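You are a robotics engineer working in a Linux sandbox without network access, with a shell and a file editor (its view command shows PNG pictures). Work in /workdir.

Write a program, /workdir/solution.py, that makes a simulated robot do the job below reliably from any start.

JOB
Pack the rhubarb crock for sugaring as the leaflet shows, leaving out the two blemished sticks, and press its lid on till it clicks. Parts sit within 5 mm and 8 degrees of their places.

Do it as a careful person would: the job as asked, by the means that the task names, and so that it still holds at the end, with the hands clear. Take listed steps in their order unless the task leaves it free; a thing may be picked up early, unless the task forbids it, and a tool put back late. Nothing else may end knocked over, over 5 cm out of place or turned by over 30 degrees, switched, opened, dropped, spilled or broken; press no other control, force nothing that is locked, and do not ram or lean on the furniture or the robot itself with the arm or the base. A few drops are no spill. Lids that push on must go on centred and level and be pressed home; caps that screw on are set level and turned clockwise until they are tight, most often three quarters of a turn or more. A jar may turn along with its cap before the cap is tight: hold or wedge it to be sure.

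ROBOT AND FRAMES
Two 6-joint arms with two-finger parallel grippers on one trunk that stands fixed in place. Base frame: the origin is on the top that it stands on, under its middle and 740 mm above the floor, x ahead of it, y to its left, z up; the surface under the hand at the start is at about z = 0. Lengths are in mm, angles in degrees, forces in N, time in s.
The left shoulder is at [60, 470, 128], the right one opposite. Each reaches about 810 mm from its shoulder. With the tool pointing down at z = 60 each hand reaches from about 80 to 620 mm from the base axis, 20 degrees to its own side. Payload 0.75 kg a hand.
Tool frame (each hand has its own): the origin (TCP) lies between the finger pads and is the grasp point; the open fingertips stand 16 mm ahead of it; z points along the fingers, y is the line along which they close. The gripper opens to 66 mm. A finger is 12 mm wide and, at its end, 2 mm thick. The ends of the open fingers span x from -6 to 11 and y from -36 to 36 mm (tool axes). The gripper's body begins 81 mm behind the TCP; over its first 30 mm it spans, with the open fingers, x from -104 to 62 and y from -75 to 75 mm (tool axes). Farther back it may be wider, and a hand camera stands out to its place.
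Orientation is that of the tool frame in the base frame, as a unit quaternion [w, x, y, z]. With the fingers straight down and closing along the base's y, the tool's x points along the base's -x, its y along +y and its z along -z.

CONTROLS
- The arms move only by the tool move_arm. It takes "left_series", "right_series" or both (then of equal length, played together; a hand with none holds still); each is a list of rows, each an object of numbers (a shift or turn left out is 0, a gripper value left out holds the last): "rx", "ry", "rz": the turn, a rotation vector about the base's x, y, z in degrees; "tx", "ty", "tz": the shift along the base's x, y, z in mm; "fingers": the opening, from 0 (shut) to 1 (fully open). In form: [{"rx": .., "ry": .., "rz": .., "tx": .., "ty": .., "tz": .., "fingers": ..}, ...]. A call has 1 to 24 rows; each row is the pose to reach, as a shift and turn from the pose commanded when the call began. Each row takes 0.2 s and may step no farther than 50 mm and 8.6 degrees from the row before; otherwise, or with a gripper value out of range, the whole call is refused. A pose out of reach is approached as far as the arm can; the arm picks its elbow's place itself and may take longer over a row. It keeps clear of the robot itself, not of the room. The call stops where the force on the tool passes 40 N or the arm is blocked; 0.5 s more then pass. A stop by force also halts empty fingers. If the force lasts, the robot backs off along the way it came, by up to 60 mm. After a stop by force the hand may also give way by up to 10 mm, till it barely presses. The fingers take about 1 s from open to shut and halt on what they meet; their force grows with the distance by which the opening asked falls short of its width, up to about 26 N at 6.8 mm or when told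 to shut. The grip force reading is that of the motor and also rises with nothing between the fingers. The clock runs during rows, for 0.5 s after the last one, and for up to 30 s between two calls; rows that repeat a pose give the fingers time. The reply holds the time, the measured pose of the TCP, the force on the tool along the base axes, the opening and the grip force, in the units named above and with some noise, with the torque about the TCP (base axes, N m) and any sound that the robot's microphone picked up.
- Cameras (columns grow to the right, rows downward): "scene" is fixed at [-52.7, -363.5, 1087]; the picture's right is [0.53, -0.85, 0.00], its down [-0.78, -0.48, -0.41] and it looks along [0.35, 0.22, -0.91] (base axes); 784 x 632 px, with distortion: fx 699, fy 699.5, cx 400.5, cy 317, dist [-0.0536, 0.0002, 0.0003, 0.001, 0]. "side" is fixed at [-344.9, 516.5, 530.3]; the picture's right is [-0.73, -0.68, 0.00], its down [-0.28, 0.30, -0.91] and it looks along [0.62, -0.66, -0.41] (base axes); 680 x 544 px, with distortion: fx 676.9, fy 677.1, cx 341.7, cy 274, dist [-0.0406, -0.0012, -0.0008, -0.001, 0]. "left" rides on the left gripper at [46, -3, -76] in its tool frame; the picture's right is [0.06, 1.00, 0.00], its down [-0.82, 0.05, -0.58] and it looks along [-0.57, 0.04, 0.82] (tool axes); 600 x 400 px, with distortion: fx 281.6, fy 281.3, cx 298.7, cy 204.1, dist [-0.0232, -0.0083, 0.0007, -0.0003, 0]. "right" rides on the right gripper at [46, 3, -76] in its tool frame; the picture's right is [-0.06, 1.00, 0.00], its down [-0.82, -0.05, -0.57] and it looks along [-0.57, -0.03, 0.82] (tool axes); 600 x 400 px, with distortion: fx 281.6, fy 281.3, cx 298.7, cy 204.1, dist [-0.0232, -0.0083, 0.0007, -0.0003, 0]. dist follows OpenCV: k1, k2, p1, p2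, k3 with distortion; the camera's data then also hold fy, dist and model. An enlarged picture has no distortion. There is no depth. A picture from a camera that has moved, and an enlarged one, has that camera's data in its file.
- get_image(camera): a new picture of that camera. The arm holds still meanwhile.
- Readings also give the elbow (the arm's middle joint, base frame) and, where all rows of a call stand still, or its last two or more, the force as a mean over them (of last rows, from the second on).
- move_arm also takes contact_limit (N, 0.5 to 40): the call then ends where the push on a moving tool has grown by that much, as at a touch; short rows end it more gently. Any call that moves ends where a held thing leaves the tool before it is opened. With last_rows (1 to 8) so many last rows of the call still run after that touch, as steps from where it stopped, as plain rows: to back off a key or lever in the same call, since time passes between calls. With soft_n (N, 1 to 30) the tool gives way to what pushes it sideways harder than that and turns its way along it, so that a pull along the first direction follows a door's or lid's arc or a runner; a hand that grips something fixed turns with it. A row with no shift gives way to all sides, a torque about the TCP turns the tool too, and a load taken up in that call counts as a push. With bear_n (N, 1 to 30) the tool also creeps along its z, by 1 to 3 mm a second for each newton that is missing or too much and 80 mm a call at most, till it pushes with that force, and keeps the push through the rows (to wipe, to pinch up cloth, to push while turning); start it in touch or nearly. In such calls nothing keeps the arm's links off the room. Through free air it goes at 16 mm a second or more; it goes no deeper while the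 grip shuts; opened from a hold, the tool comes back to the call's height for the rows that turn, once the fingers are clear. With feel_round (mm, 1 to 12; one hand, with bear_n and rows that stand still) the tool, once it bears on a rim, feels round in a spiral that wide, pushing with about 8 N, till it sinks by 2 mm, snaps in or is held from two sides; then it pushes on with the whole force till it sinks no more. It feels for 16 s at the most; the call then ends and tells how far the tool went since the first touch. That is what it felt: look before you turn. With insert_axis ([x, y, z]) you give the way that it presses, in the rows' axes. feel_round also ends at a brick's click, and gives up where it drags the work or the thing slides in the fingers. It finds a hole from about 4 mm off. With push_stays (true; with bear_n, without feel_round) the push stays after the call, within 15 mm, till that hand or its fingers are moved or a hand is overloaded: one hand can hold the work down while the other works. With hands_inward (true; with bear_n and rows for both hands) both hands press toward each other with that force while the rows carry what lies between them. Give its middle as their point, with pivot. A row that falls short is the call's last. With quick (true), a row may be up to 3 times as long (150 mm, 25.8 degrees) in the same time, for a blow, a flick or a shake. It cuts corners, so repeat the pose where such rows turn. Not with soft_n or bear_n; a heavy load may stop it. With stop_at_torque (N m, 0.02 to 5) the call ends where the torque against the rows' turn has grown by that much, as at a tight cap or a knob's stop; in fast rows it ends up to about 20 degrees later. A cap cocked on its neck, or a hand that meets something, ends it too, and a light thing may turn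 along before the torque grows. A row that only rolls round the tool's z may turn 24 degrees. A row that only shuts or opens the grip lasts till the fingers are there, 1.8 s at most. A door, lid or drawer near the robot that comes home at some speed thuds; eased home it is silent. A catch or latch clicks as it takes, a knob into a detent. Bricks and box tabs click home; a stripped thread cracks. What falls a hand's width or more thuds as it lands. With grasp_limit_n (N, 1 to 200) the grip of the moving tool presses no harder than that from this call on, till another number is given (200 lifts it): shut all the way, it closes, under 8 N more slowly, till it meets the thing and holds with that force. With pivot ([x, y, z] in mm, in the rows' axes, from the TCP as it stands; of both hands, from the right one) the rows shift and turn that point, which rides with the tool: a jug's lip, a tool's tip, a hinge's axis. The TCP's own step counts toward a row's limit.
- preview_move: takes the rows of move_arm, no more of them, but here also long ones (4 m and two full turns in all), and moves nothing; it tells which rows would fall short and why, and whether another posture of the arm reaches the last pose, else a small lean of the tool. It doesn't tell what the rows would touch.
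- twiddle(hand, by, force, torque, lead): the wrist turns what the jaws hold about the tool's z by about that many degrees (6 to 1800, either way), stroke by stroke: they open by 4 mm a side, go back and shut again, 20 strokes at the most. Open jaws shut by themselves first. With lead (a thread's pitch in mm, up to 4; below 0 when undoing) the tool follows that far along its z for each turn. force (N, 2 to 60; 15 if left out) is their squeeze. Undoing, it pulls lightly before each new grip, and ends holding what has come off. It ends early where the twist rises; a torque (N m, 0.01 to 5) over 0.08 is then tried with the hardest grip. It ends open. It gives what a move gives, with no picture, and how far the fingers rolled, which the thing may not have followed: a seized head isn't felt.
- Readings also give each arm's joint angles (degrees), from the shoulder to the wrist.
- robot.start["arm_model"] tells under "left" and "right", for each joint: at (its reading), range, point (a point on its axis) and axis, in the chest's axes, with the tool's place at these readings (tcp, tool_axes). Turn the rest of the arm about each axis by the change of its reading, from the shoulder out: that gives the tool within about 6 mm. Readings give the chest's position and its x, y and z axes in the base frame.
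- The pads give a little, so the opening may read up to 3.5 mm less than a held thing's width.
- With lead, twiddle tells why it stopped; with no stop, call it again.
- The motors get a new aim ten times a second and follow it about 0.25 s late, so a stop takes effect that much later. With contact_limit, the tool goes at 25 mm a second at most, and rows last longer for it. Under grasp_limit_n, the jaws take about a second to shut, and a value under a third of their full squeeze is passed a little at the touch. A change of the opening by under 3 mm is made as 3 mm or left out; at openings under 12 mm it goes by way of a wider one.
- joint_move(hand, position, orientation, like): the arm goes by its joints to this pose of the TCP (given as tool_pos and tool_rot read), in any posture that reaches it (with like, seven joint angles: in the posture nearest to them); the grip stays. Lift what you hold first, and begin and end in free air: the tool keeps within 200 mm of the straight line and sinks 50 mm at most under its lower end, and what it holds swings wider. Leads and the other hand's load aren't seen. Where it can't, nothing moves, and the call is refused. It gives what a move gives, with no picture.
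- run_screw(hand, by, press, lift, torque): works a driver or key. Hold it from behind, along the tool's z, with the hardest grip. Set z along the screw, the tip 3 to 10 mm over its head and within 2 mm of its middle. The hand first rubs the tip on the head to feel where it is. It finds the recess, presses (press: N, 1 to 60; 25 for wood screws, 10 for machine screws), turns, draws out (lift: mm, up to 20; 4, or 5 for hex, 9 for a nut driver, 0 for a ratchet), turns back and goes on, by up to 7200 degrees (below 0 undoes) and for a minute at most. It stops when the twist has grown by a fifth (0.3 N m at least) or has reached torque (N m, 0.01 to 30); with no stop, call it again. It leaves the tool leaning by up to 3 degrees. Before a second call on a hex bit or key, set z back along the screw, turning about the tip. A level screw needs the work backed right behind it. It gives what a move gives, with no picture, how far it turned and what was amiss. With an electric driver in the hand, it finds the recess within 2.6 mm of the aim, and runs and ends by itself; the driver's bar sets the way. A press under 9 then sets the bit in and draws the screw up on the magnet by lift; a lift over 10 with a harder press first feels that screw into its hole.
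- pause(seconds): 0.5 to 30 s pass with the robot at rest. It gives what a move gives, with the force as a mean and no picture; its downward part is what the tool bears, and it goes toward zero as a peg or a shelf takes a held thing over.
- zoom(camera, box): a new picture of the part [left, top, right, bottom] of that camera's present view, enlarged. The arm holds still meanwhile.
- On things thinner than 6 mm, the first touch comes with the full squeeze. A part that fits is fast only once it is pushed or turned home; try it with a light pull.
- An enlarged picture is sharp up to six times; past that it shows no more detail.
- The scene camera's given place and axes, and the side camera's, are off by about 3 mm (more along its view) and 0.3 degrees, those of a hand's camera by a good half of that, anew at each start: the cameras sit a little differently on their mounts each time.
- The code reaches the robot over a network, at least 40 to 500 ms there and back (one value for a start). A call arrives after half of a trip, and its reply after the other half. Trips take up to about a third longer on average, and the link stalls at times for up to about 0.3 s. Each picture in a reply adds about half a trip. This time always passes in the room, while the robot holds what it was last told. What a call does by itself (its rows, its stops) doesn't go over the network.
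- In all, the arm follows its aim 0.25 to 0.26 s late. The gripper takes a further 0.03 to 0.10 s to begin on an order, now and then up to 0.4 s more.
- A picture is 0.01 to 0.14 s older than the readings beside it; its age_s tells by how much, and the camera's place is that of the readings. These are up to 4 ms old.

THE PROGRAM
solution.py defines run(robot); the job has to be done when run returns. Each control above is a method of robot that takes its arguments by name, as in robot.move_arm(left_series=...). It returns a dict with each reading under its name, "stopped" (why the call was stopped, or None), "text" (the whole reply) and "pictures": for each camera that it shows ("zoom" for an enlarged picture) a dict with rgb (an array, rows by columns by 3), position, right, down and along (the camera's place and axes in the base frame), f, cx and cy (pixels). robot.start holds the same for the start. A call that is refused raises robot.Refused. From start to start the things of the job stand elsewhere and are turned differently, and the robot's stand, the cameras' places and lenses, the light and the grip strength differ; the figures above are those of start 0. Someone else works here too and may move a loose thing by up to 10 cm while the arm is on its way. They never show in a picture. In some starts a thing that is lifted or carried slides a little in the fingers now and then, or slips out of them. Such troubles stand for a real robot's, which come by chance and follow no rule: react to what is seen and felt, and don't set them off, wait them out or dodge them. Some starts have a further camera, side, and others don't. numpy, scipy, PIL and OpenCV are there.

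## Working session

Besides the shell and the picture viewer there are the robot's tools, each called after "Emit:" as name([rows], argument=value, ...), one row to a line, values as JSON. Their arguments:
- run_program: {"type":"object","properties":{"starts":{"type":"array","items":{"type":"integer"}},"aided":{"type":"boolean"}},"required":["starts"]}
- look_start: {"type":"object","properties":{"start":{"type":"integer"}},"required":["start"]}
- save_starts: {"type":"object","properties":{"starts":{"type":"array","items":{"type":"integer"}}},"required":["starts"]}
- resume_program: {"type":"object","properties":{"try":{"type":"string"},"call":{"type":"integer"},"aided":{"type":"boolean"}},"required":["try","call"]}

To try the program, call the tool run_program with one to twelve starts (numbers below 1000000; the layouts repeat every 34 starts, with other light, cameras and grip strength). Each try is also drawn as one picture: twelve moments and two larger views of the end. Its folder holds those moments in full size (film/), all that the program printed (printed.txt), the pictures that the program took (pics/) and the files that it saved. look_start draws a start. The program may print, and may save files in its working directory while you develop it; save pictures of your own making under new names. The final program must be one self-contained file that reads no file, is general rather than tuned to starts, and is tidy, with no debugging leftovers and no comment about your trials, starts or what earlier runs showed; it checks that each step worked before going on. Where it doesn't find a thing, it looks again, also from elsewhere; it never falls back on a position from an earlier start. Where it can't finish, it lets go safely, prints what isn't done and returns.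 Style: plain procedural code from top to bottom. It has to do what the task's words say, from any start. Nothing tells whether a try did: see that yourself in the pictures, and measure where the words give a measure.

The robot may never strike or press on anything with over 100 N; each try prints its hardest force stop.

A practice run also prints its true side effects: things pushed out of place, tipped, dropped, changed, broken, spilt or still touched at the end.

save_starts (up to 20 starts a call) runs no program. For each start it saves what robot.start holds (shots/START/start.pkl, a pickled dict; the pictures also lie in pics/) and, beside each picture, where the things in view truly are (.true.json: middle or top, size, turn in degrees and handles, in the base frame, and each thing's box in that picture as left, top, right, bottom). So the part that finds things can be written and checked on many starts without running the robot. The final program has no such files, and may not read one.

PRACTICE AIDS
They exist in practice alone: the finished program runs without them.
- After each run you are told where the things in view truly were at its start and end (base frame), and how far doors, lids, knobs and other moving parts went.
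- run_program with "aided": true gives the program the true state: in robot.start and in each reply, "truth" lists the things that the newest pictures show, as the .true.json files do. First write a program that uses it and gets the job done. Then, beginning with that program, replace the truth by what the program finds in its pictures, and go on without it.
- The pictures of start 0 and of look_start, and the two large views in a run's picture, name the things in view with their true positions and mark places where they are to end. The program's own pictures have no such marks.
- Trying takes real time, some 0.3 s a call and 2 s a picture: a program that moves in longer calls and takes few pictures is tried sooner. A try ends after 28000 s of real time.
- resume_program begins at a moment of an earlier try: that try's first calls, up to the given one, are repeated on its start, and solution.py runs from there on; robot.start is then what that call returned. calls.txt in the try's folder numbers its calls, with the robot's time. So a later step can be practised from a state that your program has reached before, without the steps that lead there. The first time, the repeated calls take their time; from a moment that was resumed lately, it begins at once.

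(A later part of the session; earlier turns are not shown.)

View /workdir/tmp/lid4091.png

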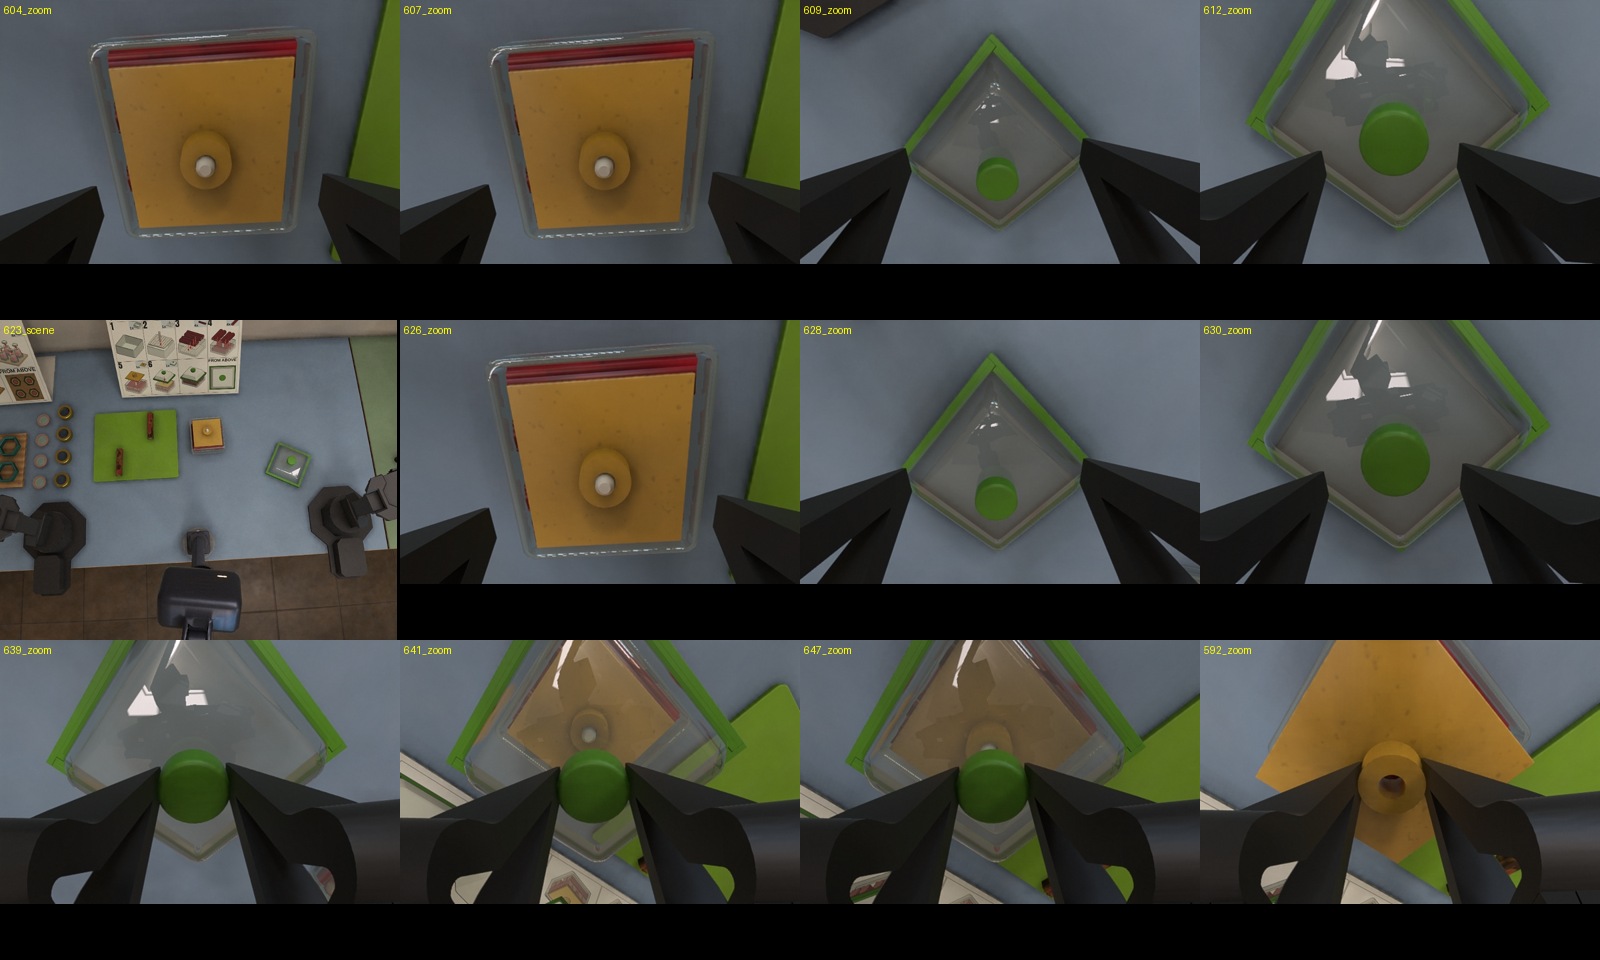

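```bash
cd /workdir && for d in runs/022_* runs/023_*; do echo "$d $(md5sum < $d/solution.py | cut -c1-6) $(tr '\n' '|' < $d/printed.txt)"; done; python3 tmp/meas.py; python3 -m py_compile solution.py && echo ok
```

```text
runs/022_start3078 e5e1e9 The crock is packed and its lid has clicked.|
runs/022_start3080 e5e1e9 Trouble: the lid slipped out of the fingers.|The crock is packed and its lid has clicked.|
runs/022_start3081 e5e1e9 The crock is packed and its lid has clicked.|
runs/022_start3082 e5e1e9 Trouble: a stick slid in the fingers.|The crock is packed and its lid has clicked.|
runs/022_start3084 e5e1e9 The crock is packed and its lid has clicked.|
runs/022_start3085 e5e1e9 The crock is packed and its lid has clicked.|
runs/022_start3086 e5e1e9 The crock is packed and its lid has clicked.|
runs/022_start3087 e5e1e9 The crock is packed and its lid has clicked.|
runs/022_start3089 e5e1e9 Trouble: the weight is not where it was.|Trouble: the weight slipped out of the fingers.|The crock is packed and its lid has clicked.|
runs/022_start3091 e5e1e9 The crock is packed and its lid has clicked.|
runs/022_start3092 e5e1e9 Trouble: the weight is not where it was.|The crock is packed and its lid has clicked.|
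runs/022_start3093 e5e1e9 Trouble: the lid is not where it was.|The crock is packed and its lid has clicked.|
runs/023_start4081 e5e1e9 The crock is packed and its lid has clicked.|
runs/023_start4084 e5e1e9 The crock is packed and its lid has clicked.|
runs/023_start4091 e5e1e9 Trouble: the fingers missed the lid.|The crock is packed and its lid has clicked.|
runs/023_start4093 e5e1e9 The crock is packed and its lid has clicked.|
runs/023_start4094 e5e1e9 Trouble: a stick slid in the fingers.|The crock is packed and its lid has clicked.|
runs/023_start4097 e5e1e9 The crock is packed and its lid has clicked.|
runs/023_start4099 e5e1e9 Trouble: the lid is not where it was.|The crock is packed and its lid has clicked.|
runs/023_start4103 e5e1e9 The crock is packed and its lid has clicked.|
runs/023_start4108 e5e1e9 Trouble: the stick does not lie in the hand as it should.|Trouble: the stick does not lie in the hand as it should.|The crock is packed and its lid has clicked.|
runs/023_start4110 e5e1e9 The crock is packed and its lid has clicked.|
3078 worst 2.6 mm 2 deg lanes 8 crossed True
3080 worst 3.6 mm 2 deg lanes 8 crossed True
3081 worst 2.5 mm 6 deg lanes 8 crossed True
3082 worst 2.9 mm 2 deg lanes 8 crossed True
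3084 worst 2.7 mm 2 deg lanes 8 crossed True
3085 worst 3.2 mm 2 deg lanes 8 crossed True
3086 worst 3.0 mm 1 deg lanes 8 crossed True
3087 worst 3.5 mm 2 deg lanes 8 crossed True
3089 worst 3.9 mm 2 deg lanes 8 crossed True
3091 worst 3.5 mm 2 deg lanes 8 crossed True
3093 worst 3.4 mm 4 deg lanes 8 crossed True
3092 worst 3.3 mm 2 deg lanes 8 crossed True
ok
```

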